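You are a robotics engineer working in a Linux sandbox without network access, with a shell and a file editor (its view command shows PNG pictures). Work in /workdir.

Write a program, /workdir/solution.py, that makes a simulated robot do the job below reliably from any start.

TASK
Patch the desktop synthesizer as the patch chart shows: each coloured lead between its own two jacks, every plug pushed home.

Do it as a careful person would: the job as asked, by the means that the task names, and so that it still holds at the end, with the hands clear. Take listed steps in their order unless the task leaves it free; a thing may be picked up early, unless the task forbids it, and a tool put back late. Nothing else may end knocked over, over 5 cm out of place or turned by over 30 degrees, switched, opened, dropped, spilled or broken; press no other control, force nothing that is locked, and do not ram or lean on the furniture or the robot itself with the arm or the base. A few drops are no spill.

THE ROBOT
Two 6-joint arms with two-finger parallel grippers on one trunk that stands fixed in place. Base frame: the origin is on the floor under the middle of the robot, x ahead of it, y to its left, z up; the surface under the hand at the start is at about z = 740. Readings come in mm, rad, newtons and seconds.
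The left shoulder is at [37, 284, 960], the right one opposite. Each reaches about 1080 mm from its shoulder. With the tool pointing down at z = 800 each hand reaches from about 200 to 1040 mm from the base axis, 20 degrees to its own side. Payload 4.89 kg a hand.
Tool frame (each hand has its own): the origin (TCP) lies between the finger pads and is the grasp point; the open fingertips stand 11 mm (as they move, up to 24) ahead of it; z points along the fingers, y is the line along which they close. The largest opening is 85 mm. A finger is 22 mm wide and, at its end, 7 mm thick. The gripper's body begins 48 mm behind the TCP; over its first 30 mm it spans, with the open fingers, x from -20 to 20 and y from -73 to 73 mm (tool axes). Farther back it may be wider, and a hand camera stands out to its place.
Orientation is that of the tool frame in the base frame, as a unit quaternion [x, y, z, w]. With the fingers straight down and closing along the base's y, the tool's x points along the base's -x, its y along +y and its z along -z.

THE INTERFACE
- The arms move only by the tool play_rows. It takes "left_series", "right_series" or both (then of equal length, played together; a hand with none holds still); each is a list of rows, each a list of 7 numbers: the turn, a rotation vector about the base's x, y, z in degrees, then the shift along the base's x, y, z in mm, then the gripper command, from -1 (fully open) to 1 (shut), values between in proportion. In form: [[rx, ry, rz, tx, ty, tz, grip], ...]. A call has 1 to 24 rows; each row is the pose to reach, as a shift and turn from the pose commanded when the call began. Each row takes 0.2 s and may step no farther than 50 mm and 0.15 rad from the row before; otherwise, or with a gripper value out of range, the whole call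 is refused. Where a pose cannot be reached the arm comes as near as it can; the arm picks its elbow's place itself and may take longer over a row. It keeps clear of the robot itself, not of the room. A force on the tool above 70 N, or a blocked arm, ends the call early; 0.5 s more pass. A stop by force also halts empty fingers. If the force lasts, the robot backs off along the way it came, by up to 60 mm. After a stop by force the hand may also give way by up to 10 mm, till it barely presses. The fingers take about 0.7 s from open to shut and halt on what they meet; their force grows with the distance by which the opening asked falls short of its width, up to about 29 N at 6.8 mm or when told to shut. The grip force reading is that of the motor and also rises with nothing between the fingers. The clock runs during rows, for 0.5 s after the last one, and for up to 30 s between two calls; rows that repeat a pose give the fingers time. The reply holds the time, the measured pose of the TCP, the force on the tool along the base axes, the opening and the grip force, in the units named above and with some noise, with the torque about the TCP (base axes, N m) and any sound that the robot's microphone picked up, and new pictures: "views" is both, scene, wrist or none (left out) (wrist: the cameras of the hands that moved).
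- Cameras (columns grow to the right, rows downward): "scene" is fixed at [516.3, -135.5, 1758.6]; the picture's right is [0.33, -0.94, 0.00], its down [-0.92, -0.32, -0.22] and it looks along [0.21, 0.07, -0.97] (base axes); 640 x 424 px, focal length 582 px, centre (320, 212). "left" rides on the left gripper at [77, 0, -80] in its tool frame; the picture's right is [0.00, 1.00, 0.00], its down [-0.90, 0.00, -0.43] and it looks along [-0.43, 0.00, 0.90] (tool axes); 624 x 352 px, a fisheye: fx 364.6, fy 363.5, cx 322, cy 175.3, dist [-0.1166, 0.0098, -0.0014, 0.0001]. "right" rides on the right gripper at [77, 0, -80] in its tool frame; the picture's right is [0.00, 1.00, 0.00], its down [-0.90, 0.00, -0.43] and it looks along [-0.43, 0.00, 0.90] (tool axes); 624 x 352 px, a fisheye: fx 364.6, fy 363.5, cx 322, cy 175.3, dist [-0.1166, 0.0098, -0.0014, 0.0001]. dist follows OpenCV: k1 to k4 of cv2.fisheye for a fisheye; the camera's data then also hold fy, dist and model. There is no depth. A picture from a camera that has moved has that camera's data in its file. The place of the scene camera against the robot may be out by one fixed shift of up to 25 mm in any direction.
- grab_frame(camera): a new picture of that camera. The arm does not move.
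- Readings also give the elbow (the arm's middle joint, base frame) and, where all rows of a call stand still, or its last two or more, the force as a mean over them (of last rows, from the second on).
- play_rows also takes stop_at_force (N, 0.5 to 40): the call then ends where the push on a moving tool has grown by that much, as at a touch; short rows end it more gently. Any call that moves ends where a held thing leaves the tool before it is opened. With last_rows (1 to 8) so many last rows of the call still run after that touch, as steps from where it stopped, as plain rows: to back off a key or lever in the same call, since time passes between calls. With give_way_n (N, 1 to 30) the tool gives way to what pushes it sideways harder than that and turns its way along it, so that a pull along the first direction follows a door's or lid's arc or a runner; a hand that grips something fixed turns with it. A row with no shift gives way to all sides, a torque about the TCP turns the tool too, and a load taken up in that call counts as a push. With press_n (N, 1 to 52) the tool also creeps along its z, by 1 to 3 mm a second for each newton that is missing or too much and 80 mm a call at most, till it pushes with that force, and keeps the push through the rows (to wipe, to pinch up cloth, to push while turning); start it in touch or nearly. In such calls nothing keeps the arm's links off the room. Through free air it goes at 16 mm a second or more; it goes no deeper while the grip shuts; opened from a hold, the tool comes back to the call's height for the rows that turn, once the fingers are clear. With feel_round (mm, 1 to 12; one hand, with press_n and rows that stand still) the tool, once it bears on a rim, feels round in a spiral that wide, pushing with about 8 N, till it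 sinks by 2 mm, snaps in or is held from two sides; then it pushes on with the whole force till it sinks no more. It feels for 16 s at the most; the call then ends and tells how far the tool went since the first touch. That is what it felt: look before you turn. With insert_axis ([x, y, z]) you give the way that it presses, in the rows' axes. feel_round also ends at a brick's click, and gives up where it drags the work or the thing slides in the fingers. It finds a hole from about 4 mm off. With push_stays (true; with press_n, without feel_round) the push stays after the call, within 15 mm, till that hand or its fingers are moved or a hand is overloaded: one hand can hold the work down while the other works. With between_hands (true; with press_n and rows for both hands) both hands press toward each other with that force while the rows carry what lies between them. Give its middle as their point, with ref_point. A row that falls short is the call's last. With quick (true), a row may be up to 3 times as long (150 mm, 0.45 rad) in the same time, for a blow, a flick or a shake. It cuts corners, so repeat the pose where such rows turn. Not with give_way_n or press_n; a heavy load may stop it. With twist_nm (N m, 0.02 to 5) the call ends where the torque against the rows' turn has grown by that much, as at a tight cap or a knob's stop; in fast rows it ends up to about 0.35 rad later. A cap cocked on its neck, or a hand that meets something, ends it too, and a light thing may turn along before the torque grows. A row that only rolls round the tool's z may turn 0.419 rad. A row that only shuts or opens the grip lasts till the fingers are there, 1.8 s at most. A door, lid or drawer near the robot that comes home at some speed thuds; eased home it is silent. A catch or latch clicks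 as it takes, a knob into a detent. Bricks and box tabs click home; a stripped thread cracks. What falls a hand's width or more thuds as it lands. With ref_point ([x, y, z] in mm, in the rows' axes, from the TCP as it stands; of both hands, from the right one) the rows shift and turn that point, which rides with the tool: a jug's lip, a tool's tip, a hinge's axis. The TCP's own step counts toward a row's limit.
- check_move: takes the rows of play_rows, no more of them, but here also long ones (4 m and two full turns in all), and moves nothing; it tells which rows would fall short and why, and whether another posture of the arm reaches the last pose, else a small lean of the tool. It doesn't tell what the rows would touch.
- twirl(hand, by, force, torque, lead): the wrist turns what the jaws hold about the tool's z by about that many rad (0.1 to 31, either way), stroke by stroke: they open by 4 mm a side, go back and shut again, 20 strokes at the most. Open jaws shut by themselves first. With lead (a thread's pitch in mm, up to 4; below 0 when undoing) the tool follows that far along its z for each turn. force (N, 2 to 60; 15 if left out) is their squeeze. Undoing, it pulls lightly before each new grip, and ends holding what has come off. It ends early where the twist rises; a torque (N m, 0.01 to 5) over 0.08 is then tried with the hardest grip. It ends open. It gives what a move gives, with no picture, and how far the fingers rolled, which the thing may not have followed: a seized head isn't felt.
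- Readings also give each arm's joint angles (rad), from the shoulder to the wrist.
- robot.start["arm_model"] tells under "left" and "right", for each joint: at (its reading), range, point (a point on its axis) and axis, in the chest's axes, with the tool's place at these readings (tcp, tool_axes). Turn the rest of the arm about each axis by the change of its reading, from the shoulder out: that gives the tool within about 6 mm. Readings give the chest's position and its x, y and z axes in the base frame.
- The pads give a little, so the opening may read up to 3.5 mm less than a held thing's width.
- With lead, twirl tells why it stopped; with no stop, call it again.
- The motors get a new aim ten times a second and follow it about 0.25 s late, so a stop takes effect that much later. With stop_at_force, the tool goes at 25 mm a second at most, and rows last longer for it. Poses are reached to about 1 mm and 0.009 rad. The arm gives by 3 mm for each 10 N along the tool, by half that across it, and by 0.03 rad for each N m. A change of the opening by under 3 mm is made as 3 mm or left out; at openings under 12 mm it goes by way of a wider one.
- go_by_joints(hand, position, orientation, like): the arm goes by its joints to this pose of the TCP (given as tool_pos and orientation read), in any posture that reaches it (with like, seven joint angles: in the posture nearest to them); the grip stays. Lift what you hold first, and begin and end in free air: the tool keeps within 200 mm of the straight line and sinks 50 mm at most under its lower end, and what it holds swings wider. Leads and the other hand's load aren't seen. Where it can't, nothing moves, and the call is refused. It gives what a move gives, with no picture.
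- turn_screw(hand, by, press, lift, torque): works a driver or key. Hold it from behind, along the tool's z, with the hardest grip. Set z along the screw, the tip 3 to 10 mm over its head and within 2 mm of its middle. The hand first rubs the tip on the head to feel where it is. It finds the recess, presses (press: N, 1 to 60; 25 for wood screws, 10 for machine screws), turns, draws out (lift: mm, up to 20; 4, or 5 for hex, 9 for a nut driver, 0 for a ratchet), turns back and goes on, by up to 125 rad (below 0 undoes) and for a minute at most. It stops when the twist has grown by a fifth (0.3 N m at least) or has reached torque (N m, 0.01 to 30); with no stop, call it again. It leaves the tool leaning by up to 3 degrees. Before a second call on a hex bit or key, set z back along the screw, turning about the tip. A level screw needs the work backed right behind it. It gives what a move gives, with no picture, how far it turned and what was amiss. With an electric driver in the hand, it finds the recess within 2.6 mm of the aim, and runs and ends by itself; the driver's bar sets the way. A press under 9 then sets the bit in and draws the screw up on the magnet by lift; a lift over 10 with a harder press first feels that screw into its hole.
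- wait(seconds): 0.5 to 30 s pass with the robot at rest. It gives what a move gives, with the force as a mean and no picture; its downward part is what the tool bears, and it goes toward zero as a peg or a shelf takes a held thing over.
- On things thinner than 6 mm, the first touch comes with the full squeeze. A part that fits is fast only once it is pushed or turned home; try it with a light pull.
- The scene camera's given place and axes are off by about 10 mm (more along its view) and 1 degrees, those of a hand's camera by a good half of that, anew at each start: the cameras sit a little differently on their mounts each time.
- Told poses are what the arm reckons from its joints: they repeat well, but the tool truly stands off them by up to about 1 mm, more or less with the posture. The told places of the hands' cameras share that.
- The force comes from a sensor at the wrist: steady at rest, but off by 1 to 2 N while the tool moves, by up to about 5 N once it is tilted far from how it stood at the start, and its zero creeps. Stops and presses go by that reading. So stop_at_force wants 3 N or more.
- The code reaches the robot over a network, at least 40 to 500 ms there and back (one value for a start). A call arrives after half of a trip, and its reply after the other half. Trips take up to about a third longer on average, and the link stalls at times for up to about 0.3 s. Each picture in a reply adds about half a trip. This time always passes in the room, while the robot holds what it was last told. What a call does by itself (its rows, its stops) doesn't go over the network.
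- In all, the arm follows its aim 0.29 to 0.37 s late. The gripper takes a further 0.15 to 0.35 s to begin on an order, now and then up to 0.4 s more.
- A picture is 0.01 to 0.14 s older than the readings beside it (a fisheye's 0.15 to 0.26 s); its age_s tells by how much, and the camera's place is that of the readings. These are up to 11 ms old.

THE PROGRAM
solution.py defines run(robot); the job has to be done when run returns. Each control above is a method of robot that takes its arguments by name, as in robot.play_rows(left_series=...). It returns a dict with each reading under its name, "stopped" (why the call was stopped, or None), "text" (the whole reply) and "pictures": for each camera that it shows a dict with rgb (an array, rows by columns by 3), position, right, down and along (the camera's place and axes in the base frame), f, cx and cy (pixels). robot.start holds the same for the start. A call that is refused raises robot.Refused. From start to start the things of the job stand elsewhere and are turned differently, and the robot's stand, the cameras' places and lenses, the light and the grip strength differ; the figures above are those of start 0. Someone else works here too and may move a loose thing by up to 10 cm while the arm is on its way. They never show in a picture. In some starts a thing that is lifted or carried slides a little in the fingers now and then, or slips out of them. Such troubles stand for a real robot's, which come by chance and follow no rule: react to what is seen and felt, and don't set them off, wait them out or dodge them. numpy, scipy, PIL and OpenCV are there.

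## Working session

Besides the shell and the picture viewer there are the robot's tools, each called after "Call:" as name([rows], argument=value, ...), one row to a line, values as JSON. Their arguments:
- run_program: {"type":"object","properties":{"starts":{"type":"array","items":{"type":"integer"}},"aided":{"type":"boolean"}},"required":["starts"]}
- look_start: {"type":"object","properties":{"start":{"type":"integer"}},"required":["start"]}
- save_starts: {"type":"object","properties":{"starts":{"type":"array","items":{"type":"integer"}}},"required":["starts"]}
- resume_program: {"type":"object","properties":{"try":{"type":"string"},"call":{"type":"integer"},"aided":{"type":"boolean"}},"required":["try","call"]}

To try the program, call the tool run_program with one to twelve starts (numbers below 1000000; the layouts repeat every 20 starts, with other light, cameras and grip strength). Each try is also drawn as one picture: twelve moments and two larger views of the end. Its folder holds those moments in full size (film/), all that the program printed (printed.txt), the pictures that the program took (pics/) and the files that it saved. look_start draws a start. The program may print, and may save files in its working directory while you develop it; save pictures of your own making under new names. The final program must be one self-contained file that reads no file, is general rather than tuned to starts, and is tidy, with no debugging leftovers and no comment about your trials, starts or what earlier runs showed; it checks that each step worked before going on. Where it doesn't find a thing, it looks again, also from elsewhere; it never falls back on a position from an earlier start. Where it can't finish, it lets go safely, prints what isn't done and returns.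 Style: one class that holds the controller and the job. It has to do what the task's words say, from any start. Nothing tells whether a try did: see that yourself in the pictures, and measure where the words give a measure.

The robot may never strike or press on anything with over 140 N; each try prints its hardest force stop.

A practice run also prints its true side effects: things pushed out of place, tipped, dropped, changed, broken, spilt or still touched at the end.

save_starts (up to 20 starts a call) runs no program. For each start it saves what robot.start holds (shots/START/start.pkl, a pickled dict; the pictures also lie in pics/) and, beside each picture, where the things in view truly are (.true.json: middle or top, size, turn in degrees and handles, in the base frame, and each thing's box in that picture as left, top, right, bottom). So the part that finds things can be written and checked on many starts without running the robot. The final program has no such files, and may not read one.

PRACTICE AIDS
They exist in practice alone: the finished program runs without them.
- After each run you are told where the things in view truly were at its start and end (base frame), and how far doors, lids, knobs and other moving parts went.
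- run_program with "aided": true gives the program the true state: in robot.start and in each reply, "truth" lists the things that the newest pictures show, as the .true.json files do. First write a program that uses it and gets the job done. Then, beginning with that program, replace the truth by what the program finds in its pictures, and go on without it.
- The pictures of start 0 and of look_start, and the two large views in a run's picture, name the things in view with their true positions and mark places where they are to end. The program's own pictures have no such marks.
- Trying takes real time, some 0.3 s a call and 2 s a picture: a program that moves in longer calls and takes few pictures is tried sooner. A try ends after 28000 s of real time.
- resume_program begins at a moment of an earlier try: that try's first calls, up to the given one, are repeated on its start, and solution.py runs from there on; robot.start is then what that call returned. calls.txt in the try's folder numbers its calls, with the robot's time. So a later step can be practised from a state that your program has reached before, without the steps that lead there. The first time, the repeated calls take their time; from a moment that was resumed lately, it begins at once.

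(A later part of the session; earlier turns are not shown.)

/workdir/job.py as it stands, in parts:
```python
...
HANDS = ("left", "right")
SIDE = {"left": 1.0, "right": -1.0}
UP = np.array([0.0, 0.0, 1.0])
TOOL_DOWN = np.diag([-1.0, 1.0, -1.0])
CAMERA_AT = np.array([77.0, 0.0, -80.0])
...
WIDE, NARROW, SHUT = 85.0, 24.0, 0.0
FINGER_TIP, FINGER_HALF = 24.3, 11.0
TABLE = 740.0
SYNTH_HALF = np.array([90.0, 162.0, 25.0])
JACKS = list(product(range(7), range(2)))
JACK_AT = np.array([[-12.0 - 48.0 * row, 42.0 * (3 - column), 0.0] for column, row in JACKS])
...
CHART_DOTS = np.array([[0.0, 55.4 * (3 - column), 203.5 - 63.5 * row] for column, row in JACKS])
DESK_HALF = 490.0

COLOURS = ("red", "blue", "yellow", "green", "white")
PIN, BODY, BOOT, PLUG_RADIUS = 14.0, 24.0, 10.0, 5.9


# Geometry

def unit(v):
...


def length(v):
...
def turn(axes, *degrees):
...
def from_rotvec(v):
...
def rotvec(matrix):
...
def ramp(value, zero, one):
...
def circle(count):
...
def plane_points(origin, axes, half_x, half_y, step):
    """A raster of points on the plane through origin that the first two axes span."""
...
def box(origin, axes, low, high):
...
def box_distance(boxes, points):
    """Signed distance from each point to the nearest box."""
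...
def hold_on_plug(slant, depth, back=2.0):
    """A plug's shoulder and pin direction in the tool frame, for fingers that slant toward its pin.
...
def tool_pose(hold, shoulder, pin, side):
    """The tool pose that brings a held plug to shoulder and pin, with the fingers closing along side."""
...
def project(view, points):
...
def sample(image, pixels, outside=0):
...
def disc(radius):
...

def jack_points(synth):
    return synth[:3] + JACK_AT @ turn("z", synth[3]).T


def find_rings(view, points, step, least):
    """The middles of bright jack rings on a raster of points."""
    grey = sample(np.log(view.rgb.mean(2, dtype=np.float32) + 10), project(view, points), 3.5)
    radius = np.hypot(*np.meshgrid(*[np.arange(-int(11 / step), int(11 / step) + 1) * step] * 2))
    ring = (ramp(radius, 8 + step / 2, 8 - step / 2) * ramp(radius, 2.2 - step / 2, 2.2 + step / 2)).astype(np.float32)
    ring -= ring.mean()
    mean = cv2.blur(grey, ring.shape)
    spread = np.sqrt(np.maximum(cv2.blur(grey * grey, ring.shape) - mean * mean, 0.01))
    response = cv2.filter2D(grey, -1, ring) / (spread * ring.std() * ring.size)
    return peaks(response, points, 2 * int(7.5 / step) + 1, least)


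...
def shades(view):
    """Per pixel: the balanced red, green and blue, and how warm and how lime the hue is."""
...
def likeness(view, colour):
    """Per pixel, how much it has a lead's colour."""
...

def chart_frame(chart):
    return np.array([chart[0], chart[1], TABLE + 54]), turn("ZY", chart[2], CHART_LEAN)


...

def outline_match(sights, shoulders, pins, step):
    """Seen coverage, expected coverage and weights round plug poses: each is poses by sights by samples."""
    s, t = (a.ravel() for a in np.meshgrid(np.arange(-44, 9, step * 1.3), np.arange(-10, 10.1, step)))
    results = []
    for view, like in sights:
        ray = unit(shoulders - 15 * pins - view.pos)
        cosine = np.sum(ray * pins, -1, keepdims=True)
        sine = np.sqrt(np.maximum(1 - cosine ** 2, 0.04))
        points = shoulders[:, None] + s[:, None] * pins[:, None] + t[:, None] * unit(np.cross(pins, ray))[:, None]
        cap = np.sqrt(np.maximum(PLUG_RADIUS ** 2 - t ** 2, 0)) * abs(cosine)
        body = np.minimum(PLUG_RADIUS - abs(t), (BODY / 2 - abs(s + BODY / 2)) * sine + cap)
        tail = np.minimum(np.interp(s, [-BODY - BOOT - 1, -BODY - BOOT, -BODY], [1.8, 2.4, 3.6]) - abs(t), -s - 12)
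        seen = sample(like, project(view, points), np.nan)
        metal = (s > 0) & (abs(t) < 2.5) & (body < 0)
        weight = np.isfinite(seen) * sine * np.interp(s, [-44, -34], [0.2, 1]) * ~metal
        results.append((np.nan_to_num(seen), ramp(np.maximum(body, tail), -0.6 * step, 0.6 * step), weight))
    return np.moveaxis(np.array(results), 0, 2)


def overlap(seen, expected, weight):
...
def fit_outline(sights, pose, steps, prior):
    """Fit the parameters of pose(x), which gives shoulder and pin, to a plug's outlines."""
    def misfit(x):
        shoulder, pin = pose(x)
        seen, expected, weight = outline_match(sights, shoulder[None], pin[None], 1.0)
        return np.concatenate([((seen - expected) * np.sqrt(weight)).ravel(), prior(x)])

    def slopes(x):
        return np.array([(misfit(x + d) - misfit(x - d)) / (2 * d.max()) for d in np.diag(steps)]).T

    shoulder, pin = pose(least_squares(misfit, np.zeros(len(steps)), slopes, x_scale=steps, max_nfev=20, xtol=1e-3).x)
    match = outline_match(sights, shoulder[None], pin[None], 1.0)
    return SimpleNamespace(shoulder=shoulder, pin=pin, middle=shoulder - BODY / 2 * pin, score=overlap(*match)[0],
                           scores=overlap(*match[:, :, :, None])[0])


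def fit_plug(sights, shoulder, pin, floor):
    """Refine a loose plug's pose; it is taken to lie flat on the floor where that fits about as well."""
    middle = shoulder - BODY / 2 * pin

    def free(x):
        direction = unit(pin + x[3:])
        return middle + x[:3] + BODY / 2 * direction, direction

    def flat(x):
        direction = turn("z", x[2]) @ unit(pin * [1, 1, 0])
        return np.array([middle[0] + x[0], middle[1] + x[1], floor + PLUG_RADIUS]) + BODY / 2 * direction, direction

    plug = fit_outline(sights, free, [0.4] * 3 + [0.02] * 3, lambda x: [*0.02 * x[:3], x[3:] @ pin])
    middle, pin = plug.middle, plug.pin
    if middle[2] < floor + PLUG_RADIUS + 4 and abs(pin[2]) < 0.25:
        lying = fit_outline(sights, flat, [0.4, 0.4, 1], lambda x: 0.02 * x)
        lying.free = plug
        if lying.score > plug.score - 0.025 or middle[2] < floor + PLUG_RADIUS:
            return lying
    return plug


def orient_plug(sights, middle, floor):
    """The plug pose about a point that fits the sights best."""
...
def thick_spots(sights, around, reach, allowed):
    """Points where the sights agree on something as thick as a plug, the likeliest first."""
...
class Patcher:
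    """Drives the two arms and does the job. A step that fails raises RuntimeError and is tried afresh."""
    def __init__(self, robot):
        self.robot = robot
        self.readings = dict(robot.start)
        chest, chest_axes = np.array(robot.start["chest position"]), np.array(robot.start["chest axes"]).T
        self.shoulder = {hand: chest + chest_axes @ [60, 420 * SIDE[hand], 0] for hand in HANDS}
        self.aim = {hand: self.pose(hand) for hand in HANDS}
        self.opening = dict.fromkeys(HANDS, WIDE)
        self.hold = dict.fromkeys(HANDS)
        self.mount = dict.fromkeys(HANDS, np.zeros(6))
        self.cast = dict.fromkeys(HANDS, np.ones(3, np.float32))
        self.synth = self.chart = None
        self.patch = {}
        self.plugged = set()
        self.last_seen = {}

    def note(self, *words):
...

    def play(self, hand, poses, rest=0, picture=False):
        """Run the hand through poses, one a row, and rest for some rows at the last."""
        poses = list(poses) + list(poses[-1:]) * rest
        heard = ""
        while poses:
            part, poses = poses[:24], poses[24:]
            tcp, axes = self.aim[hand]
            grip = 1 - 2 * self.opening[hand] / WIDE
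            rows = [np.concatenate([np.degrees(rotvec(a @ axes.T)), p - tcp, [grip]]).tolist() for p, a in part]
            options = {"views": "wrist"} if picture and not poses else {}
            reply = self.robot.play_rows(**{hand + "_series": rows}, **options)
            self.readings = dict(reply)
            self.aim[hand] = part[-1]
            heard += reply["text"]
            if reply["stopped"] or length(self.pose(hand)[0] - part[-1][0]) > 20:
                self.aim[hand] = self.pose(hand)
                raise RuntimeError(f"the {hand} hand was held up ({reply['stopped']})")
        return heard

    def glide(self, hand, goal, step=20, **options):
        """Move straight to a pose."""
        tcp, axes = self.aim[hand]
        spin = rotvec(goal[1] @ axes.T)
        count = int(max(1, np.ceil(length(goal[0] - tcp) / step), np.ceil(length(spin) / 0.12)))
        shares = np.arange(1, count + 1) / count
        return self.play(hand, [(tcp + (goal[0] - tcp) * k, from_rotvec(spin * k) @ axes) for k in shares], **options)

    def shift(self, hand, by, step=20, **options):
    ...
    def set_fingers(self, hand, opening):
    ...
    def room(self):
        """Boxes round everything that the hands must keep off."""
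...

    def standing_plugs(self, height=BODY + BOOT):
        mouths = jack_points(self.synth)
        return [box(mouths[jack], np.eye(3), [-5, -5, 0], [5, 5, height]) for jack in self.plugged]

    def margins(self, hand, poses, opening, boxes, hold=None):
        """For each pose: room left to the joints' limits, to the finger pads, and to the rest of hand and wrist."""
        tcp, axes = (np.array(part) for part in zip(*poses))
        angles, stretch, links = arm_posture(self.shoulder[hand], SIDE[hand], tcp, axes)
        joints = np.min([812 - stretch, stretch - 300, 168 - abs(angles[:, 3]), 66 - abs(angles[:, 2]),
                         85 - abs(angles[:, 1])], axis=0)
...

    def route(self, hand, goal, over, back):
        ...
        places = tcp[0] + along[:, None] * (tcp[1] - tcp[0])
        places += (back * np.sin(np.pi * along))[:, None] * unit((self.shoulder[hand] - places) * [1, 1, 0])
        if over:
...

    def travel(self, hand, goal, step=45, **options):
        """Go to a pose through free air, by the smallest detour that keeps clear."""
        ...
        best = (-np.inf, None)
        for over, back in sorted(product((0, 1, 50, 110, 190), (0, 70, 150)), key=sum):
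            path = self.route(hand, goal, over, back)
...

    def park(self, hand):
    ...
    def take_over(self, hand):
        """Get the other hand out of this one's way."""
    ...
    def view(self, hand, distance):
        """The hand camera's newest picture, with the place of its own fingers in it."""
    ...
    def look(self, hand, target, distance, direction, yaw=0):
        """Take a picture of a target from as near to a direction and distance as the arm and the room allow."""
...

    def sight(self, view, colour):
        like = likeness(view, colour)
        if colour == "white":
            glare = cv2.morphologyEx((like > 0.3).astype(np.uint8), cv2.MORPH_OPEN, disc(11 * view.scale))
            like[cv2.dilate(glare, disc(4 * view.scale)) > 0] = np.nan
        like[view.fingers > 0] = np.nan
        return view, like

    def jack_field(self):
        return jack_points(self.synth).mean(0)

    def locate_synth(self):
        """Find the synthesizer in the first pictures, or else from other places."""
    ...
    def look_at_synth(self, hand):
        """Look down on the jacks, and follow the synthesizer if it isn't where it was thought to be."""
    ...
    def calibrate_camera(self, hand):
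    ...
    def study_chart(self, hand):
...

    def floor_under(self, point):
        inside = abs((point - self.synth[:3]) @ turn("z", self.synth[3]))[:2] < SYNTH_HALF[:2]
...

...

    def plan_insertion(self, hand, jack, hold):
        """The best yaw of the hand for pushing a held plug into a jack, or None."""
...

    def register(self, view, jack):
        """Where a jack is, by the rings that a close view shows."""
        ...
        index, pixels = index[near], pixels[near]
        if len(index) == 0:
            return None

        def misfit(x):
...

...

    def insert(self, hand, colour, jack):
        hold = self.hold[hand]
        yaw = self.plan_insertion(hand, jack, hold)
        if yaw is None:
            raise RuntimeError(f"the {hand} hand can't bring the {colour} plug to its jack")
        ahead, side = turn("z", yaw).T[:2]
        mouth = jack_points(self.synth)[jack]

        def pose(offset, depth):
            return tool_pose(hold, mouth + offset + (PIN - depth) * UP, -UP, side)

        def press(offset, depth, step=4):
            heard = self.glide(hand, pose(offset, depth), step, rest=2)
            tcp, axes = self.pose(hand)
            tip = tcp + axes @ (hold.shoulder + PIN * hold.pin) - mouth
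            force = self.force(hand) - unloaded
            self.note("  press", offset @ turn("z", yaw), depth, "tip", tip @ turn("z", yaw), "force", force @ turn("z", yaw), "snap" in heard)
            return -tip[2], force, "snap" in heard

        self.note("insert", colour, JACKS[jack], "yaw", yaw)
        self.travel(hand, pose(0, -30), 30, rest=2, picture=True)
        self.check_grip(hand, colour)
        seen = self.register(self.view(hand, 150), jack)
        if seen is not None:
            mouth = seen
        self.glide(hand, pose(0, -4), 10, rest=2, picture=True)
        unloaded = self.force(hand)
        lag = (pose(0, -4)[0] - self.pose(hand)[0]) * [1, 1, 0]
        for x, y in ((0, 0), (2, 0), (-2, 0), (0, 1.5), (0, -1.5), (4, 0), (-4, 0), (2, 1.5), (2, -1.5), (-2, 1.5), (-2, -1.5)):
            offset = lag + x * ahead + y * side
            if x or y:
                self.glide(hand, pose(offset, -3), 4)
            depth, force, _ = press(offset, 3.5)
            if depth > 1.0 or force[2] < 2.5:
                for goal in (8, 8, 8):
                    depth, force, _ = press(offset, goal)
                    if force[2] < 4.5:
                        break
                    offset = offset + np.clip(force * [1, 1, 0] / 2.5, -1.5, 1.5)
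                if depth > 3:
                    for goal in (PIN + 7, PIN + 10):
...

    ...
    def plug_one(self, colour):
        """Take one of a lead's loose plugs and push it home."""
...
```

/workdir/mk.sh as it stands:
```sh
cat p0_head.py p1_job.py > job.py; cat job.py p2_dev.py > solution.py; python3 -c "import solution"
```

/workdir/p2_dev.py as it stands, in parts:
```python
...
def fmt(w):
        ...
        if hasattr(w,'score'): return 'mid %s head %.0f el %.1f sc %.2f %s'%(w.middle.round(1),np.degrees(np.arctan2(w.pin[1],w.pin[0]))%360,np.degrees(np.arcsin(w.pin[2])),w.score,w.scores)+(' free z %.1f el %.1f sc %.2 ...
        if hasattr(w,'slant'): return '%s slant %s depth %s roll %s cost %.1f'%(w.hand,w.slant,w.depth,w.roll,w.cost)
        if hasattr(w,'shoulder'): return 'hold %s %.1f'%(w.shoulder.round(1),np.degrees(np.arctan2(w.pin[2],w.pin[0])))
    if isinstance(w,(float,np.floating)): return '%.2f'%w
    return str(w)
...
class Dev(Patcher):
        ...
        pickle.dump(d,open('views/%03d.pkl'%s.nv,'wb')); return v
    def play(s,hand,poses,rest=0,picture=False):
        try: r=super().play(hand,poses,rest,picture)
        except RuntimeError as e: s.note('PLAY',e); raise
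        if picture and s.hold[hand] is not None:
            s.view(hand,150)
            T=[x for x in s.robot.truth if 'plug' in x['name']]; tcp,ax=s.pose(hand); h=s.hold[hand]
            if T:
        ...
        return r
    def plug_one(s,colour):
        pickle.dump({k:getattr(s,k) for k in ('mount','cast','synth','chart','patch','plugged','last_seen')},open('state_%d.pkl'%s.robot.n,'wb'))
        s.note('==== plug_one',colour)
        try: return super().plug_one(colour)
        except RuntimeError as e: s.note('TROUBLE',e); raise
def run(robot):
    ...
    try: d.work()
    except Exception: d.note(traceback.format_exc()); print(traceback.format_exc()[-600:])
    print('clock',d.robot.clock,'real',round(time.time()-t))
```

```bash
cd /workdir && cp p0_head.py tmp/p0_v1.py && cp p1_job.py tmp/p1_v1.py && python3 - <<'E'
s=open('p0_head.py').read()
s=s.replace('''DESK_HALF = 490.0
''','''FEET, FOOT_RADIUS = np.array([[x, y, -50.0] for x in (-65, 65) for y in (-125, 125)]), 11.0
DESK_HALF = 490.0
''')
s=s.replace('''PIN, BODY, BOOT, PLUG_RADIUS = 14.0, 24.0, 10.0, 5.9
''','''PIN, BODY, BOOT, PLUG_RADIUS = 14.0, 24.0, 10.0, 5.9
# How far a folded lead reaches behind its plugs, a plug from the lead's seated end, and a lead hangs below the hand.
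LOOP, TETHER, HANG = 205.0, 260.0, 345.0
SLANTS_TO_PLUG, SLANTS_TO_MOVE = (50, 45, 55, 60, 39), (10, 0, 20, -10, 30, -20)
''')
s=s.replace('''UP = np.array([0.0, 0.0, 1.0])
''','''UP, LEVEL = np.array([0.0, 0.0, 1.0]), np.array([1.0, 1.0, 0.0])
''')
s=s.replace("unit(pin * [1, 1, 0])","unit(pin * LEVEL)")
s=s.replace('''def jack_points(synth):
    return synth[:3] + JACK_AT @ turn("z", synth[3]).T
''','''def jack_points(synth):
    return synth[:3] + JACK_AT @ turn("z", synth[3]).T


def wall_distance(synth, points):
    """How far points lie outside the synthesizer as seen from above; below zero inside."""
    return box_distance([(synth[:3], turn("z", synth[3]), SYNTH_HALF * [1, 1, 100])], points)


def loop_distance(plugs, points):
    """How far points lie from the middle line of a lead that is folded in two."""
    start, pin = np.mean([plug.middle for plug in plugs], axis=0), unit(sum(plug.pin for plug in plugs))
    behind = np.clip((start - points) @ pin, 0, LOOP - 20)
    return length((points - start + behind[..., None] * pin) * LEVEL)
''')
s=s.replace('''def chart_frame(chart):''','''def paleness(view):
    """Per pixel, how much paler it is than the desk round it; NaN where the surroundings are pale themselves."""
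    balanced = np.minimum(cv2.GaussianBlur(view.rgb.astype(np.float32), (0, 0), 0.6) / view.cast, 255) + 4
    tint = np.log(balanced.max(2) / balanced.min(2))
    around = cv2.medianBlur(np.clip(tint * 150, 0, 255).astype(np.uint8), 2 * int(22 * view.scale) + 1) / 150
    pale = ramp((around - tint) / np.maximum(around - 0.1, 0.1), 0.12, 0.45)
    pale *= ramp(balanced[..., 2] / np.percentile(balanced[..., 0], 85), 0.1, 0.2)
    return np.where(around < 0.25, np.nan, pale).astype(np.float32)


def open_desk(view, colour):
    """Per pixel, 1 where it shows the wooden desk or the lead of that colour."""
    r, _, _, warm, lime = shades(view)
    wood = (r > 0.3) & (warm > 0.03) & (warm < 0.25) & (lime > 0.04) & (likeness(view, "yellow") < 0.5)
    own = cv2.dilate((likeness(view, colour) > 0.5).astype(np.uint8), disc(2)) > 0
    return ((wood | own) & (view.fingers == 0)).astype(np.float32)


def chart_frame(chart):''')
s=s.replace('''    return SimpleNamespace(shoulder=shoulder, pin=pin, middle=shoulder - BODY / 2 * pin, score=overlap(*match)[0],
                           scores=overlap(*match[:, :, :, None])[0])
''','''    return plug_at(shoulder, pin, score=overlap(*match)[0], scores=overlap(*match[:, :, :, None])[0])
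''')
s=s.replace('''def outline_match(''','''def plug_at(shoulder, pin, **more):
    return SimpleNamespace(shoulder=shoulder, pin=pin, middle=shoulder - BODY / 2 * pin, **more)


def outline_match(''',1)
s=s.replace("        lying.free = plug\n","        lying.free = plug  # dev\n").replace("plug.score - 0.025","plug.score - 0.035")
open('p0_head.py','w').write(s)

s=open('p1_job.py').read()
a=s.index("    def play(self"); b=s.index("    def glide(")
s=s[:a]+'''    def send(self, series, **options):
        """One call of rows, given as a list of poses for each hand that moves; gives the reply's text."""
        for hand, poses in series.items():
            (tcp, axes), grip = self.aim[hand], 1 - 2 * self.opening[hand] / WIDE
            options[hand + "_series"] = [[*np.degrees(rotvec(a @ axes.T)).tolist(), *(p - tcp).tolist(), grip]
                                         for p, a in poses]
        try:
            self.readings = dict(self.robot.play_rows(**options))
        except self.robot.Refused as refusal:
            raise RuntimeError(f"a move was refused ({refusal})") from refusal
        if self.readings["stopped"] or any(length(self.pose(h)[0] - poses[-1][0]) > 20 for h, poses in series.items()):
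            self.aim.update({hand: self.pose(hand) for hand in series})
            raise RuntimeError(f"a move fell short ({self.readings['stopped']})")
        self.aim.update({hand: poses[-1] for hand, poses in series.items()})
        return self.readings["text"]

    def play(self, hand, poses, rest=0, picture=False, **options):
        """Run the hand through poses, one a row, and rest for some rows at the last."""
        poses = list(poses) + list(poses[-1:]) * rest
        heard = ""
        while poses:
            part, poses = poses[:24], poses[24:]
            heard += self.send({hand: part}, **options, **({"views": "wrist"} if picture and not poses else {}))
        return heard

'''+s[b:]
s=s.replace('''        self.last_seen = {}
''','''        self.lying = {colour: [] for colour in COLOURS}
        self.desk_views = []
''')
s=s.replace("stretch - 300,","stretch - 260,")
s=s.replace("unit((self.shoulder[hand] - places) * [1, 1, 0])","unit((self.shoulder[hand] - places) * LEVEL)")
s=s.replace("product((0, 1, 50, 110, 190), (0, 70, 150)), key=sum)","product((0, 1, 50, 110, 190), (0, 70, -70, 150)), key=lambda d: d[0] + abs(d[1]))")
a=s.index("    def sight(self"); b=s.index("    def jack_field(")
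s=s[:a]+'''    def sight(self, view, colour):
        like = paleness(view) if colour == "white" else likeness(view, colour)
        like[view.fingers > 0] = np.nan
        if colour == "white":
            edge = np.concatenate([np.linspace(a, b, 9) for a, b in (([-1, -1], [-1, 1]), ([1, -1], [1, 1]))])
            rim = np.array([[*(SYNTH_HALF[:2] * xy), z] for xy in edge for z in (-50, 0)])
            outline = project(view, self.synth[:3] + rim @ turn("z", self.synth[3]).T).astype(np.int32)
            cv2.fillConvexPoly(like, cv2.convexHull(outline), np.nan)
        return view, like

'''+s[b:]
a=s.index("    def floor_under(")
s=s[:a]+'''    # Finding plugs

    def floor_under(self, point):
        return self.synth[2] if wall_distance(self.synth, point) < 0 else TABLE

    def seated(self, colour):
        return [jack for jack in self.patch[colour] if jack in self.plugged]

    def is_loose_plug(self, plug):
        """Whether a fit is borne out by two views at least, and is neither a seated plug nor inside something."""
        boxes = self.room() + self.standing_plugs(60)
        return plug.score > 0.6 and np.sum(plug.scores > 0.5) >= 2 and box_distance(boxes, plug.middle) > 2

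    def loose_plugs(self, views, colour, around, reach):
        """The plugs of a colour that the views show outside the jacks, the plainest first."""
        sights = [self.sight(view, colour) for view in views]
        boxes = self.room() + self.standing_plugs(60)
        spots = thick_spots(sights, around, reach, lambda points: box_distance(boxes, points) > 3.5)
        fits = [orient_plug(sights, spot, self.floor_under(spot)) for spot in spots[:6]]
        plugs = []
        for plug in sorted(fits, key=lambda fit: -fit.score):
            self.note("  candidate", colour, plug)
            if self.is_loose_plug(plug) and all(length(plug.middle - other.middle) > 11 for other in plugs):
                plugs.append(plug)
        return plugs[:2 - len(self.seated(colour))]

    def nearer_hand(self, point):
        return "left" if point[1] > self.synth[1] else "right"

    def beside_synth(self, hand):
        return np.array([self.synth[0] - 50, self.synth[1] + 280 * SIDE[hand], TABLE])

    def overview(self, target):
        hand = self.nearer_hand(target)
        side = SIDE[hand]
        views = [self.look(hand, target, 330, direction) for direction in
                 ([-0.55, -0.1 * side, 0.8], [-0.1, -0.3 * side, 1], [-0.3, 0.45 * side, 0.85])]
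        self.desk_views += views
        return views

    def search(self, colour):
        """Look for a lead's loose plugs: where they are expected, then all over the desk."""
        places = [self.beside_synth(hand) for hand in HANDS] + [self.jack_field() - [60, 0, 0]]
        if self.lying[colour]:
            expected = np.mean([plug.middle for plug in self.lying[colour]], axis=0)
            places = [expected] + sorted(places, key=lambda place: length(place - expected))
        for place in places:
            plugs = self.loose_plugs(self.overview(place), colour, place, (230, 260))
            if plugs:
                self.lying[colour] = plugs
                return plugs
        return []

    def examine(self, hand, colour, plug):
        """Look closely at a plug from two sides, and from others while one of the views is poor."""
        above = unit(UP - 0.99 * plug.pin * plug.pin[2] + [-0.3, 0, 0])
        across = unit(np.cross(plug.pin, above))

        def look_from(side, along=0.0):
            return self.look(hand, plug.middle, 190, above + 0.8 * side * across + 0.3 * UP + along * plug.pin)

        def fitted(views):
            sights = [self.sight(view, colour) for view in views]
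            return fit_plug(sights, plug.shoulder, plug.pin, self.floor_under(plug.middle))

        views = [look_from(-1), look_from(1)]
        closer = fitted(views)
        if closer.score < 0.7:
            near = self.loose_plugs(views, colour, plug.middle, (130, 130))
            plug = closer = min(near, key=lambda other: length(other.middle - plug.middle), default=closer)
        for along in (0.7, -0.7):
            if closer.scores.min() < 0.76:
                poor = closer.scores.argmin()
                others = [look_from(2 * poor - 1, along) if i == poor else view for i, view in enumerate(views)]
                closer, views = max((closer, views), (fitted(others), others), key=lambda fit: fit[0].scores.min())
        self.note("examined", colour, closer)
        if not self.is_loose_plug(closer):
            raise RuntimeError(f"the {colour} plug isn't where it was seen")
        return closer, views

    # Taking a plug

    def grasp_pose(self, grasp, plug):
        side = unit(grasp.side - plug.pin * (grasp.side @ plug.pin))
        return tool_pose(grasp.hold, plug.shoulder, plug.pin, side)

    def plan_grasp(self, hand, plug, slants):
        """The best of the grasps with these slants that the arm and the room allow, or None."""
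        level = unit(np.cross(UP, -plug.pin) + [0, 1e-6, 0])
        rolls = (0,) if abs(plug.pin[2]) < 0.05 else np.arange(-180, 180, 12)
        grasps = [SimpleNamespace(hand=hand, slant=slant, depth=depth, hold=hold_on_plug(slant, depth),
                                  side=from_rotvec(np.radians(roll) * plug.pin) @ level)
                  for slant, depth, roll in product(slants, (8, 6.5, 5, 4), rolls)]
        poses = [self.grasp_pose(grasp, plug) for grasp in grasps]
        boxes = self.room() + self.standing_plugs()
        joints, pads, rest = self.margins(hand, poses, NARROW, boxes)
        ways = [unit(UP - axes[:, 2]) for _, axes in poses]
        before = self.margins(hand, [(tcp + 40 * way, axes) for (tcp, axes), way in zip(poses, ways)], NARROW, boxes)
        joints, rest = np.minimum(joints, before[0]), np.minimum(rest, before[2])
        cost = np.array([0.1 * abs(grasp.slant - slants[0]) + 3 * max(5 - grasp.depth, 0) - 0.3 * grasp.depth
                         + 6 * abs(grasp.side[2]) + 2 * axes[2, 2] for grasp, (_, axes) in zip(grasps, poses)])
        cost -= 0.3 * np.minimum(rest, 12) + 0.05 * np.minimum(joints, 30)
        cost[(joints < 0) | (pads < 0.4) | (rest < 0) | (before[1] < 5)] = np.inf
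        best = cost.argmin()
        grasps[best].cost, grasps[best].way = cost[best], ways[best]
        return grasps[best] if np.isfinite(cost[best]) else None

    def choose_grasp(self, hands, plug, jack):
        """A grasp that serves to push the plug into the jack, else one that can at least move it, else None."""
        grasps = []
        for hand in hands:
            slants = [s for s in SLANTS_TO_PLUG if self.plan_insertion(hand, jack, hold_on_plug(s, 5)) is not None]
            direct = self.plan_grasp(hand, plug, slants) if slants else None
            grasp = direct or self.plan_grasp(hand, plug, SLANTS_TO_MOVE + SLANTS_TO_PLUG)
            if grasp:
                grasp.direct = direct is not None
                grasp.cost += 20 * (not grasp.direct) + 2 * (hand != self.nearer_hand(plug.middle))
                grasps.append(grasp)
        return min(grasps, key=lambda grasp: grasp.cost, default=None)

    def take(self, grasp, colour, plug, views):
        """Grasp a plug after a last look from right above it, and lift it a little."""
        hand = grasp.hand
        self.note("grasp", grasp)
        self.take_over(hand)
        self.opening[hand] = NARROW
        tcp, axes = self.grasp_pose(grasp, plug)
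        self.travel(hand, (tcp + 40 * grasp.way, axes), rest=2, picture=True)
        if views:
            sights = [self.sight(view, colour) for view in views + [self.view(hand, 170)]]
            final = fit_plug(sights, plug.shoulder, plug.pin, self.floor_under(plug.middle))
            self.note("last look", colour, final)
            if 0 < final.scores[-1] < 0.4 or length(final.middle - plug.middle) > 6:
                raise RuntimeError(f"the {colour} plug has moved")
            plug = final if final.score > plug.score - 0.05 else plug
        tcp, axes = self.grasp_pose(grasp, plug)
        tcp = tcp + max(0.9 - self.margins(hand, [(tcp, axes)], SHUT, self.room())[1][0], 0) * UP
        self.glide(hand, (tcp + 12 * grasp.way, axes), 15, rest=1)
        unloaded = self.force(hand)
        self.glide(hand, (tcp, axes), 6, rest=2)
        self.note("down", self.pose(hand)[0] - tcp, self.force(hand) - unloaded)
        if length(self.force(hand) - unloaded) > 10:
            raise RuntimeError(f"the fingers met something beside the {colour} plug")
        self.set_fingers(hand, SHUT)
        tcp, axes = self.pose(hand)
        pin = unit(plug.pin @ axes * [1, 0, 1])
        self.hold[hand] = SimpleNamespace(shoulder=(plug.middle - tcp) @ axes * [1, 0, 1] + BODY / 2 * pin, pin=pin)
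        self.note("closed", self.readings[hand + "_opening"], self.hold[hand], grasp.hold)
        if not self.grips_plug(hand):
            self.let_go(hand)
            raise RuntimeError(f"the fingers didn't close on the {colour} plug alone")
        self.shift(hand, 30 * UP, 10, rest=1)

    def grips_plug(self, hand):
        return abs(self.readings[hand + "_opening"] - 2 * PLUG_RADIUS) < 1.8

    def let_go(self, hand):
        """Open the fingers a little and draw the hand back."""
        self.set_fingers(hand, NARROW)
        self.hold[hand] = None
        self.shift(hand, 45 * unit(0.3 * UP - self.aim[hand][1][:, 2]), 15)

    # Laying a plug down

    def free_place(self, hand, colour, near, jack, half, carry):
        """An open place near a plug's pose, within the lead's reach of a jack, where a plug can be taken well.

        half is the half width of the patch wanted; carry(place) gives the poses by which the hand gets it there.
        """
        axes, mouths = turn("z", self.synth[3]), jack_points(self.synth)
        middles = plane_points(self.synth[:3], axes, 300, 420, 15).reshape(-1, 3)
        on_panel = wall_distance(self.synth, middles) < 0
        middles[:, 2] = np.where(on_panel, self.synth[2], TABLE)
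        patches = middles[:, None] + plane_points(np.zeros(3), axes, half, half, half / 5).reshape(-1, 3)
        desk = np.max([sample(open_desk(view, colour), project(view, patches)) for view in self.desk_views], axis=0)
        desk *= wall_distance(self.synth, patches) > 5
        panel = (wall_distance(self.synth, patches) < -5) & ((patches - self.synth[:3]) @ axes[:, 0] < 35)
        taken = self.plugged | ({jack} - {None})
        for other in taken:
            panel &= length(patches - mouths[other]) > 30
        bare = np.where(on_panel, panel.mean(1) * (colour != "white"), desk.mean(1))
        beyond = np.zeros(len(middles)) if jack is None else length((middles - mouths[jack]) * LEVEL) - TETHER
        cost = 300 * (1 - bare) + 0.1 * length(middles - near.middle) + np.maximum(beyond + half / 2, 0)
        choices = [(cost[i] - 10 * pin @ near.pin + 5 * pin[0], i, k) for i in np.argsort(cost)[:250] if bare[i] > 0.6
                   for k, pin in enumerate(circle(12))]
        boxes = self.room() + self.standing_plugs(70, taken)
        for _, i, k in sorted(choices):
            pin = circle(12)[k]
            place = plug_at(middles[i] + PLUG_RADIUS * UP + BODY / 2 * pin, pin)
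            later = tool_pose(hold_on_plug(45, 5), place.shoulder, pin, np.cross(UP, -pin))
            joints, _, rest = self.margins(hand, [later, *carry(place)], NARROW, boxes)
            if joints.min() > 12 and rest[0] > half / 2 and rest.min() > 4:
                self.note("place", place.middle, k * 30, "bare", bare[i], "beyond", beyond[i])
                return place
        raise RuntimeError(f"there is no free place for the {colour} plug")

    def lay_down(self, hand, colour, near):
        """Put the held plug down where it can be taken afresh."""
        def carry(place):
            return [tool_pose(self.hold[hand], place.shoulder, place.pin, np.cross(UP, -place.pin))]

        place = self.free_place(hand, colour, near, next(iter(self.seated(colour)), None), 25, carry)
        tcp, axes = carry(place)[0]
        tcp = tcp + max(2 - self.margins(hand, [(tcp, axes)], SHUT, self.room())[1][0], 1) * UP
        self.travel(hand, (tcp + 30 * UP, axes), 25)
        self.glide(hand, (tcp, axes), 8)
        self.let_go(hand)
        self.lying[colour] = [place]

    def hanging_pose(self, hand, point, facing):
        """The pose that lets the far end of the held lead hang down to a point."""
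        ahead = unit((facing - self.shoulder[hand]) * LEVEL)
        return tool_pose(self.hold[hand], point + HANG * UP - 25 * ahead, -UP, np.cross(UP, ahead))

    def lay_out(self, hand, colour, far_end, jack):
        """Lift the whole lead, and lay its far plug where it will stay while the held one goes to the jack."""
        def carry(place):
            foot = place.middle - PLUG_RADIUS * UP
            steps = ((15, max(self.synth[2] + 80 - foot[2], 0)), (15, -12), (-45, -50), (-135, -140))
            return [self.hanging_pose(hand, foot + along * place.pin + height * UP, foot) for along, height in steps]

        place = self.free_place(hand, colour, far_end, jack, 40, carry)
        above, *laying = carry(place)
        self.travel(hand, self.hanging_pose(hand, far_end.middle * LEVEL + (self.synth[2] + 80) * UP, place.middle), 30)
        self.glide(hand, above, 25, rest=6)
        for pose in laying:
            self.glide(hand, pose, 12)
        self.lying[colour] = [place]

    # Leads that lie under the synthesizer

    def draw_out(self, hand, plug, plugs):
        """Pull the held plug along its own line till no part of the lead can be under the synthesizer."""
        behind = np.arange(BODY, LOOP, 5)
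        under = [behind[wall_distance(self.synth, end.middle - behind[:, None] * end.pin) < 5] for end in plugs]
        far = min(1.4 * (LOOP - np.concatenate(under).min(initial=LOOP)), 220)
        tcp, axes = self.aim[hand]
        path = [(tcp - 15 * UP + by * unit(plug.pin * LEVEL), axes) for by in np.arange(0, far, 5)]
        if len(path) < 2:
            return False
        clear = np.min(self.margins(hand, path, SHUT, self.room(), self.hold[hand]), axis=0) > 0
        self.note("draw", far, clear.sum())
        self.play(hand, path[:max(np.cumprod(clear).sum(), 1)], stop_at_force=6)
        return True

    def free_from_foot(self, colour, plugs):
        """Where a lead lies looped round a foot, tip the synthesizer with both hands and set it down beside it."""
        axes = turn("z", self.synth[3])
        feet = self.synth[:3] + FEET @ axes.T
        folded = len(plugs) == 2 and plugs[0].pin @ plugs[1].pin > 0.9 and length(plugs[0].middle - plugs[1].middle) < 60
        if not folded or loop_distance(plugs, feet).min() > 20:
            return False
        ends = np.array([plug.middle + s * plug.pin for plug in sum(self.lying.values(), []) for s in (-BODY, BODY)])
        back = self.synth[:3] + SYNTH_HALF * [[1, -1, -1], [1, 1, -1]] @ axes.T
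        shifts = [by for by in (circle(24) * np.arange(20, 46, 5)[:, None, None]).reshape(-1, 3)
                  if wall_distance(self.synth, ends - by).min() > 6 and box_distance(self.room()[3:], back + by).min() > 12
                  and length((self.synth[:3] + by - self.first_place) * LEVEL) < 47]
        if not shifts:
            raise RuntimeError(f"there is no room to free the {colour} lead")
        by = max(shifts, key=lambda by: min(loop_distance(plugs, feet + by).min(), 42) - 0.05 * length(by)
                 + 0.1 * min(wall_distance(self.synth, ends - by).min(), 60))
        self.note("free from foot", loop_distance(plugs, feet), by, loop_distance(plugs, feet + by))
        self.move_synth(by, np.sign(FEET[loop_distance(plugs, feet).argmin(), 0]))
        return True

    def move_synth(self, by, end):
        """Squeeze the synthesizer's cheeks toward its front (end -1) or back (1), lift that end and slide it."""
        axes = turn("z", self.synth[3])
        inward = {hand: -SIDE[hand] * axes[:, 1] for hand in HANDS}
        for hand in HANDS:
            self.park(hand)
        for hand in HANDS:
            self.opening[hand] = SHUT
            z, y = unit(inward[hand] - UP), SIDE[hand] * axes[:, 0]
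            tool = np.array([np.cross(y, z), y, z]).T
            touch = self.synth[:3] + axes @ [30 * end, 0, -15] - (SYNTH_HALF[1] + 6) * inward[hand]
            tcp = touch - tool @ [-FINGER_HALF, 0, FINGER_TIP]
            self.travel(hand, (tcp + 60 * UP - 20 * inward[hand], tool))
            self.glide(hand, (tcp, tool), 15, rest=2)
        unloaded = {hand: self.force(hand) for hand in HANDS}

        def move(together=0.0, squeeze=0.0, rows=2):
            self.send({hand: [(tcp + min(k / rows, 1) * (together + squeeze * inward[hand]), tool) for k in range(1, rows + 3)]
                       for hand, (tcp, tool) in self.aim.items()})
            return min((unloaded[hand] - self.force(hand)) @ inward[hand] for hand in HANDS)

        if not any(move(squeeze=step) > 22 for step in [6] + [2] * 8):
            raise RuntimeError("the hands got no hold on the synthesizer")
        move(16 * UP, rows=4)
        move(by, rows=8)
        move(-15 * UP, rows=8)
        move(squeeze=-20, rows=4)
        move(80 * UP, rows=4)
        self.synth = self.synth + [*by, 0]
        self.look_at_synth("right")

    # Plugging in

'''+s[s.index("    def plan_insertion("):]
s=s.replace('''    def standing_plugs(self, height=BODY + BOOT):
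        mouths = jack_points(self.synth)
        return [box(mouths[jack], np.eye(3), [-5, -5, 0], [5, 5, height]) for jack in self.plugged]
''','''    def standing_plugs(self, height=BODY + BOOT, jacks=None):
        mouths = jack_points(self.synth)
        return [box(mouths[jack], np.eye(3), [-5, -5, 0], [5, 5, height]) for jack in jacks or self.plugged]
''')
s=s.replace('''        if len(index) == 0:
            return None
''','''        if len(index) == 0:
            raise RuntimeError("the jacks aren't where they were")
''')
a=s.index("    def insert(self")
s=s[:a]+'''    def insert(self, hand, colour, jack):
        """Feel for the jack's hole with the held plug's pin, and push till the plug snaps home."""
        hold = self.hold[hand]
        yaw = self.plan_insertion(hand, jack, hold)
        if yaw is None:
            raise RuntimeError(f"the {hand} hand can't bring the {colour} plug to its jack")
        ahead, side = turn("z", yaw).T[:2]
        mouth = jack_points(self.synth)[jack]

        def pose(offset, depth):
            return tool_pose(hold, mouth + offset + (PIN - depth) * UP, -UP, side)

        def push_in(offset):
            """Press on while the pin sinks, giving way to the side; tells how deep it got and whether it snapped."""
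            for goal in (3.5, 7.5, 11, PIN + 7, PIN + 10):
                for _ in range(3):
                    heard = self.glide(hand, pose(offset, goal), 4, rest=2)
                    tcp, axes = self.pose(hand)
                    depth = (mouth - tcp - axes @ (hold.shoulder + PIN * hold.pin))[2]
                    force = self.force(hand) - unloaded
                    self.note("  press", offset @ turn("z", yaw), goal, "tip", [0, 0, -depth], "force", force @ turn("z", yaw), "snap" in heard)
                    if "snap" in heard:
                        self.glide(hand, pose(offset, depth + 1), 4, rest=1)
                        return depth, True
                    if force[2] > (8.5 if depth < 3 else 12 if depth < 9 else 26):
                        return depth, False
                    if goal < 5 or length(force[:2]) < 1.2:
                        break
                    offset = offset + np.clip(force * LEVEL / 2.5, -1.5, 1.5)
            return depth, False

        self.note("insert", colour, JACKS[jack], "yaw", yaw)
        self.travel(hand, pose(0, -30), 30, rest=2, picture=True)
        if not self.grips_plug(hand):
            raise RuntimeError(f"the {colour} plug has slid in the fingers")
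        mouth = self.register(self.view(hand, 150), jack)
        self.glide(hand, pose(0, -4), 10, rest=2)
        unloaded = self.force(hand)
        lag = (pose(0, -4)[0] - self.pose(hand)[0]) * LEVEL
        vain_pushes = 0
        for x, y in PECKS:
            offset = lag + x * ahead + y * side
            if x or y:
                self.glide(hand, pose(offset, -4), 4)
            depth, snapped = push_in(offset)
            if snapped:
                self.plugged.add(jack)
                self.let_go(hand)
                return
            self.glide(hand, pose(offset, -4), 6)
            vain_pushes += depth > 9
            if vain_pushes == 2:
                break
        self.glide(hand, pose(0, -30), 10)
        raise RuntimeError(f"the {colour} plug didn't go into its jack")

    # The job

    def next_jack(self, colour, plug):
        """Of a lead's free jacks, the one in the far row, else the nearer one."""
        free = [jack for jack in self.patch[colour] if jack not in self.plugged]
        return min(free, key=lambda jack: (JACKS[jack][1], length(jack_points(self.synth)[jack] - plug.middle)))

    def dragged(self, plug, jack):
        """Where a plug will lie once the lead's other end has been taken to the jack."""
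        mouth = jack_points(self.synth)[jack]
        away = (plug.middle - mouth) * LEVEL
        return plug_at(plug.shoulder - max(length(away) - TETHER, 0) * unit(away), plug.pin)

    def pick(self, colour, plugs):
        """The loose plug that is best to take, as seen closely, with its grasp and the views; None if none can be."""
        jack = self.next_jack(colour, plugs[0])
        options = [(plug, self.choose_grasp(HANDS, plug, jack)) for plug in plugs]
        for plug, grasp in sorted(options, key=lambda o: o[1].cost - 30 * o[0].score if o[1] else np.inf):
            hand = grasp.hand if grasp else self.nearer_hand(plug.middle)
            plug, views = self.examine(hand, colour, plug)
            grasp = self.choose_grasp([hand], plug, jack)
            if grasp:
                return plug, grasp, views
        return None

    def unplug(self, colour):
        """Pull a lead's seated plug out again, to get at its other end; gives the hand and the jack."""
        jack = self.seated(colour)[0]
        plug = plug_at(jack_points(self.synth)[jack], -UP)
        self.plugged.remove(jack)
        try:
            grasp = self.choose_grasp(HANDS, plug, jack)
            if not grasp:
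                raise RuntimeError(f"neither {colour} plug can be grasped")
            self.take(grasp, colour, plug, [])
        finally:
            if not any(self.hold.values()):
                self.plugged.add(jack)
        return grasp.hand, jack

    def advance(self, colour):
        """Take the next step with a lead: free it, move one of its plugs to a better place, or seat one."""
        self.desk_views = []
        plugs = self.search(colour)
        if self.free_from_foot(colour, plugs):
            return
        picked = self.pick(colour, plugs) if plugs else None
        if picked:
            plug, grasp, views = picked
            hand, jack = grasp.hand, self.next_jack(colour, plug)
            others = [other for other in plugs if length(other.middle - plug.middle) > 11][-1:]
            self.taken_from = plug
            self.take(grasp, colour, plug, views)
            if not grasp.direct:
                self.lay_down(hand, colour, plug)
                self.lying[colour] += others
                return
            self.lying[colour] = [self.dragged(other, jack) for other in others]
            if not self.seated(colour):
                drawn = self.draw_out(hand, plug, [plug] + others)
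                if drawn or not others or wall_distance(self.synth, self.lying[colour][0].middle) < 60:
                    self.lay_out(hand, colour, (others + [plug])[0], jack)
        elif self.seated(colour):
            self.taken_from = plug_at(self.beside_synth(self.nearer_hand(jack_points(self.synth)[self.seated(colour)[0]])), -UP)
            hand, jack = self.unplug(colour)
            self.lay_out(hand, colour, (plugs + [self.taken_from])[0], jack)
        else:
            raise RuntimeError(f"no {colour} plug can be {'grasped' if plugs else 'found'}")
        self.insert(hand, colour, jack)

    def recover(self, colour):
        """After a failed step: lay down what a hand still holds, get clear, and make sure of the synthesizer."""
        for hand in HANDS:
            try:
                if self.hold[hand] is not None:
                    self.set_fingers(hand, SHUT)
                    if self.readings[hand + "_opening"] > 2:
                        self.lay_down(hand, colour, self.taken_from)
            except RuntimeError as trouble:
                print(f"{colour}: {trouble}")
            self.hold[hand] = None
            if self.opening[hand] == SHUT:
                self.set_fingers(hand, NARROW)
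            if self.pose(hand)[0][2] < self.synth[2] + 60:
                self.shift(hand, 50 * UP, 15)
        self.look_at_synth(self.nearer_hand(self.synth[:3] * [1, -1, 1]))

    def inspect(self):
        """Look at the panel, and forget every plug that isn't seen home in its jack."""
        hand = "left" if self.synth[1] > 0 else "right"
        self.look_at_synth(hand)
        axes = turn("z", self.synth[3])
        views = [self.look(hand, self.jack_field(), 260, axes @ [-0.7, y, 0.65], self.synth[3]) for y in (-0.5, 0, 0.5)]
        for colour, jack in [(colour, jack) for colour in COLOURS for jack in self.seated(colour)]:
            body = jack_points(self.synth)[jack] + np.arange(0, BODY - 3, 1.0)[:, None] * UP
            fill = np.max([sample(likeness(view, colour), project(view, body)) for view in views], axis=0)
            self.note("inspected", colour, jack, fill.mean(), fill[:2].mean())
            if fill.mean() < 0.6:
                self.plugged.remove(jack)

    def survey(self):
        self.synth = self.locate_synth()
        for hand in HANDS:
            self.calibrate_camera(hand)
            if self.chart is None:
                self.study_chart(hand)
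        if self.chart is None:
            raise RuntimeError("the chart couldn't be read")
        self.first_place = self.synth[:3]
        for place in map(self.beside_synth, HANDS[::-1]):
            views = self.overview(place)
            for colour in COLOURS:
                self.lying[colour] = max(self.lying[colour], self.loose_plugs(views, colour, place, (230, 260)), key=len)
        self.note("surveyed", {colour: [plug.middle.round() for plug in plugs] for colour, plugs in self.lying.items()})

    def order(self):
        """Leads whose jacks lie far from their own side go first: they need the bare panel to lay a plug on."""
        def far_across(colour):
            side = SIDE[self.nearer_hand(self.lying[colour][0].middle)] if self.lying[colour] else 0
            return SYNTH_HALF[1] - max(side * JACK_AT[self.patch[colour], 1]) > TETHER - 80

        return sorted(COLOURS, key=lambda colour: not far_across(colour))

    def work(self):
        self.survey()
        order = self.order()
        for _ in range(2):
            for colour in order:
                for _ in range(6):
                    if len(self.seated(colour)) == 2:
                        break
                    try:
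                        self.advance(colour)
                    except RuntimeError as trouble:
                        print(f"{colour}: {trouble}")
                        self.recover(colour)
            self.inspect()
            if len(self.plugged) == 2 * len(COLOURS):
                break
        for hand in HANDS:
            self.park(hand)
        print("plugged", len(self.plugged))


def run(robot):
    Patcher(robot).work()
'''
s=s.replace('''        self.desk_views = []

    def note''','''        self.desk_views = []
        self.first_place = self.taken_from = None

    def note''')
open('p1_job.py','w').write(s)
s=open('p0_head.py').read()
s=s.replace('''SLANTS_TO_PLUG,''','''PECKS = ((0, 0), (2, 0), (-2, 0), (4, 0), (-4, 0), (1, 1.7), (1, -1.7), (-1, 1.7), (-1, -1.7), (6, 0), (-6, 0),
         (3, 1.7), (3, -1.7), (-3, 1.7), (-3, -1.7))
SLANTS_TO_PLUG,''',1)
open('p0_head.py','w').write(s)

s=open('p2_dev.py').read()
s=s.replace("return '%s slant %s depth %s roll %s cost %.1f'%(w.hand,w.slant,w.depth,w.roll,w.cost)","return '%s slant %s depth %s side_z %.2f cost %.1f'%(w.hand,w.slant,w.depth,w.side[2],w.cost)")
s=s.replace('''    def play(s,hand,poses,rest=0,picture=False):
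        try: r=super().play(hand,poses,rest,picture)''','''    def play(s,hand,poses,rest=0,picture=False,**o):
        try: r=super().play(hand,poses,rest,picture,**o)''')
s=s.replace("            s.view(hand,150)\n","")
s=s.replace('''    def plug_one(s,colour):
        pickle.dump({k:getattr(s,k) for k in ('mount','cast','synth','chart','patch','plugged','last_seen')},open('state_%d.pkl'%s.robot.n,'wb'))
        s.note('==== plug_one',colour)
        try: return super().plug_one(colour)''','''    def advance(s,colour):
        pickle.dump({k:getattr(s,k) for k in ('mount','cast','synth','chart','patch','plugged','lying','first_place','opening')},open('state_%d.pkl'%s.robot.n,'wb'))
        s.note('==== advance',colour)
        try: return super().advance(colour)''')
s=s.replace("print(traceback.format_exc()[-600:])","print(traceback.format_exc()[-200:])")
s=s.replace("    if isinstance(w,(float,np.floating))","    if isinstance(w,list): return str(np.array(w))\n    if isinstance(w,(float,np.floating))")
open('p2_dev.py','w').write(s)
E
sh mk.sh; python3 -m pyflakes job.py 2>/dev/null; grep -n "def look_at_synth" -A14 p1_job.py
```

```text
227:    def look_at_synth(self, hand):
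228-        """Look down on the jacks, and follow the synthesizer if it isn't where it was thought to be."""
229-        for distance in (250, 340, 420):
230-            view = self.look(hand, self.jack_field(), distance, [-0.25, 0, 1], self.synth[3])
231-            if self.chart is not None and len(jack_sightings(view, self.synth, 2.5)[0]) >= 12 - len(self.plugged):
232-                return view
233-            support, synth = find_synth(view, self.synth[:3], (200, 300))
234-            if support >= 13 - len(self.plugged):
235-                self.synth = synth
236-                return view
237-        raise RuntimeError("the jacks aren't to be seen")
238-
239-    def calibrate_camera(self, hand):
240-        for distance in (200, 230, 260):
241-            views = [self.look_at_synth(hand)]
```

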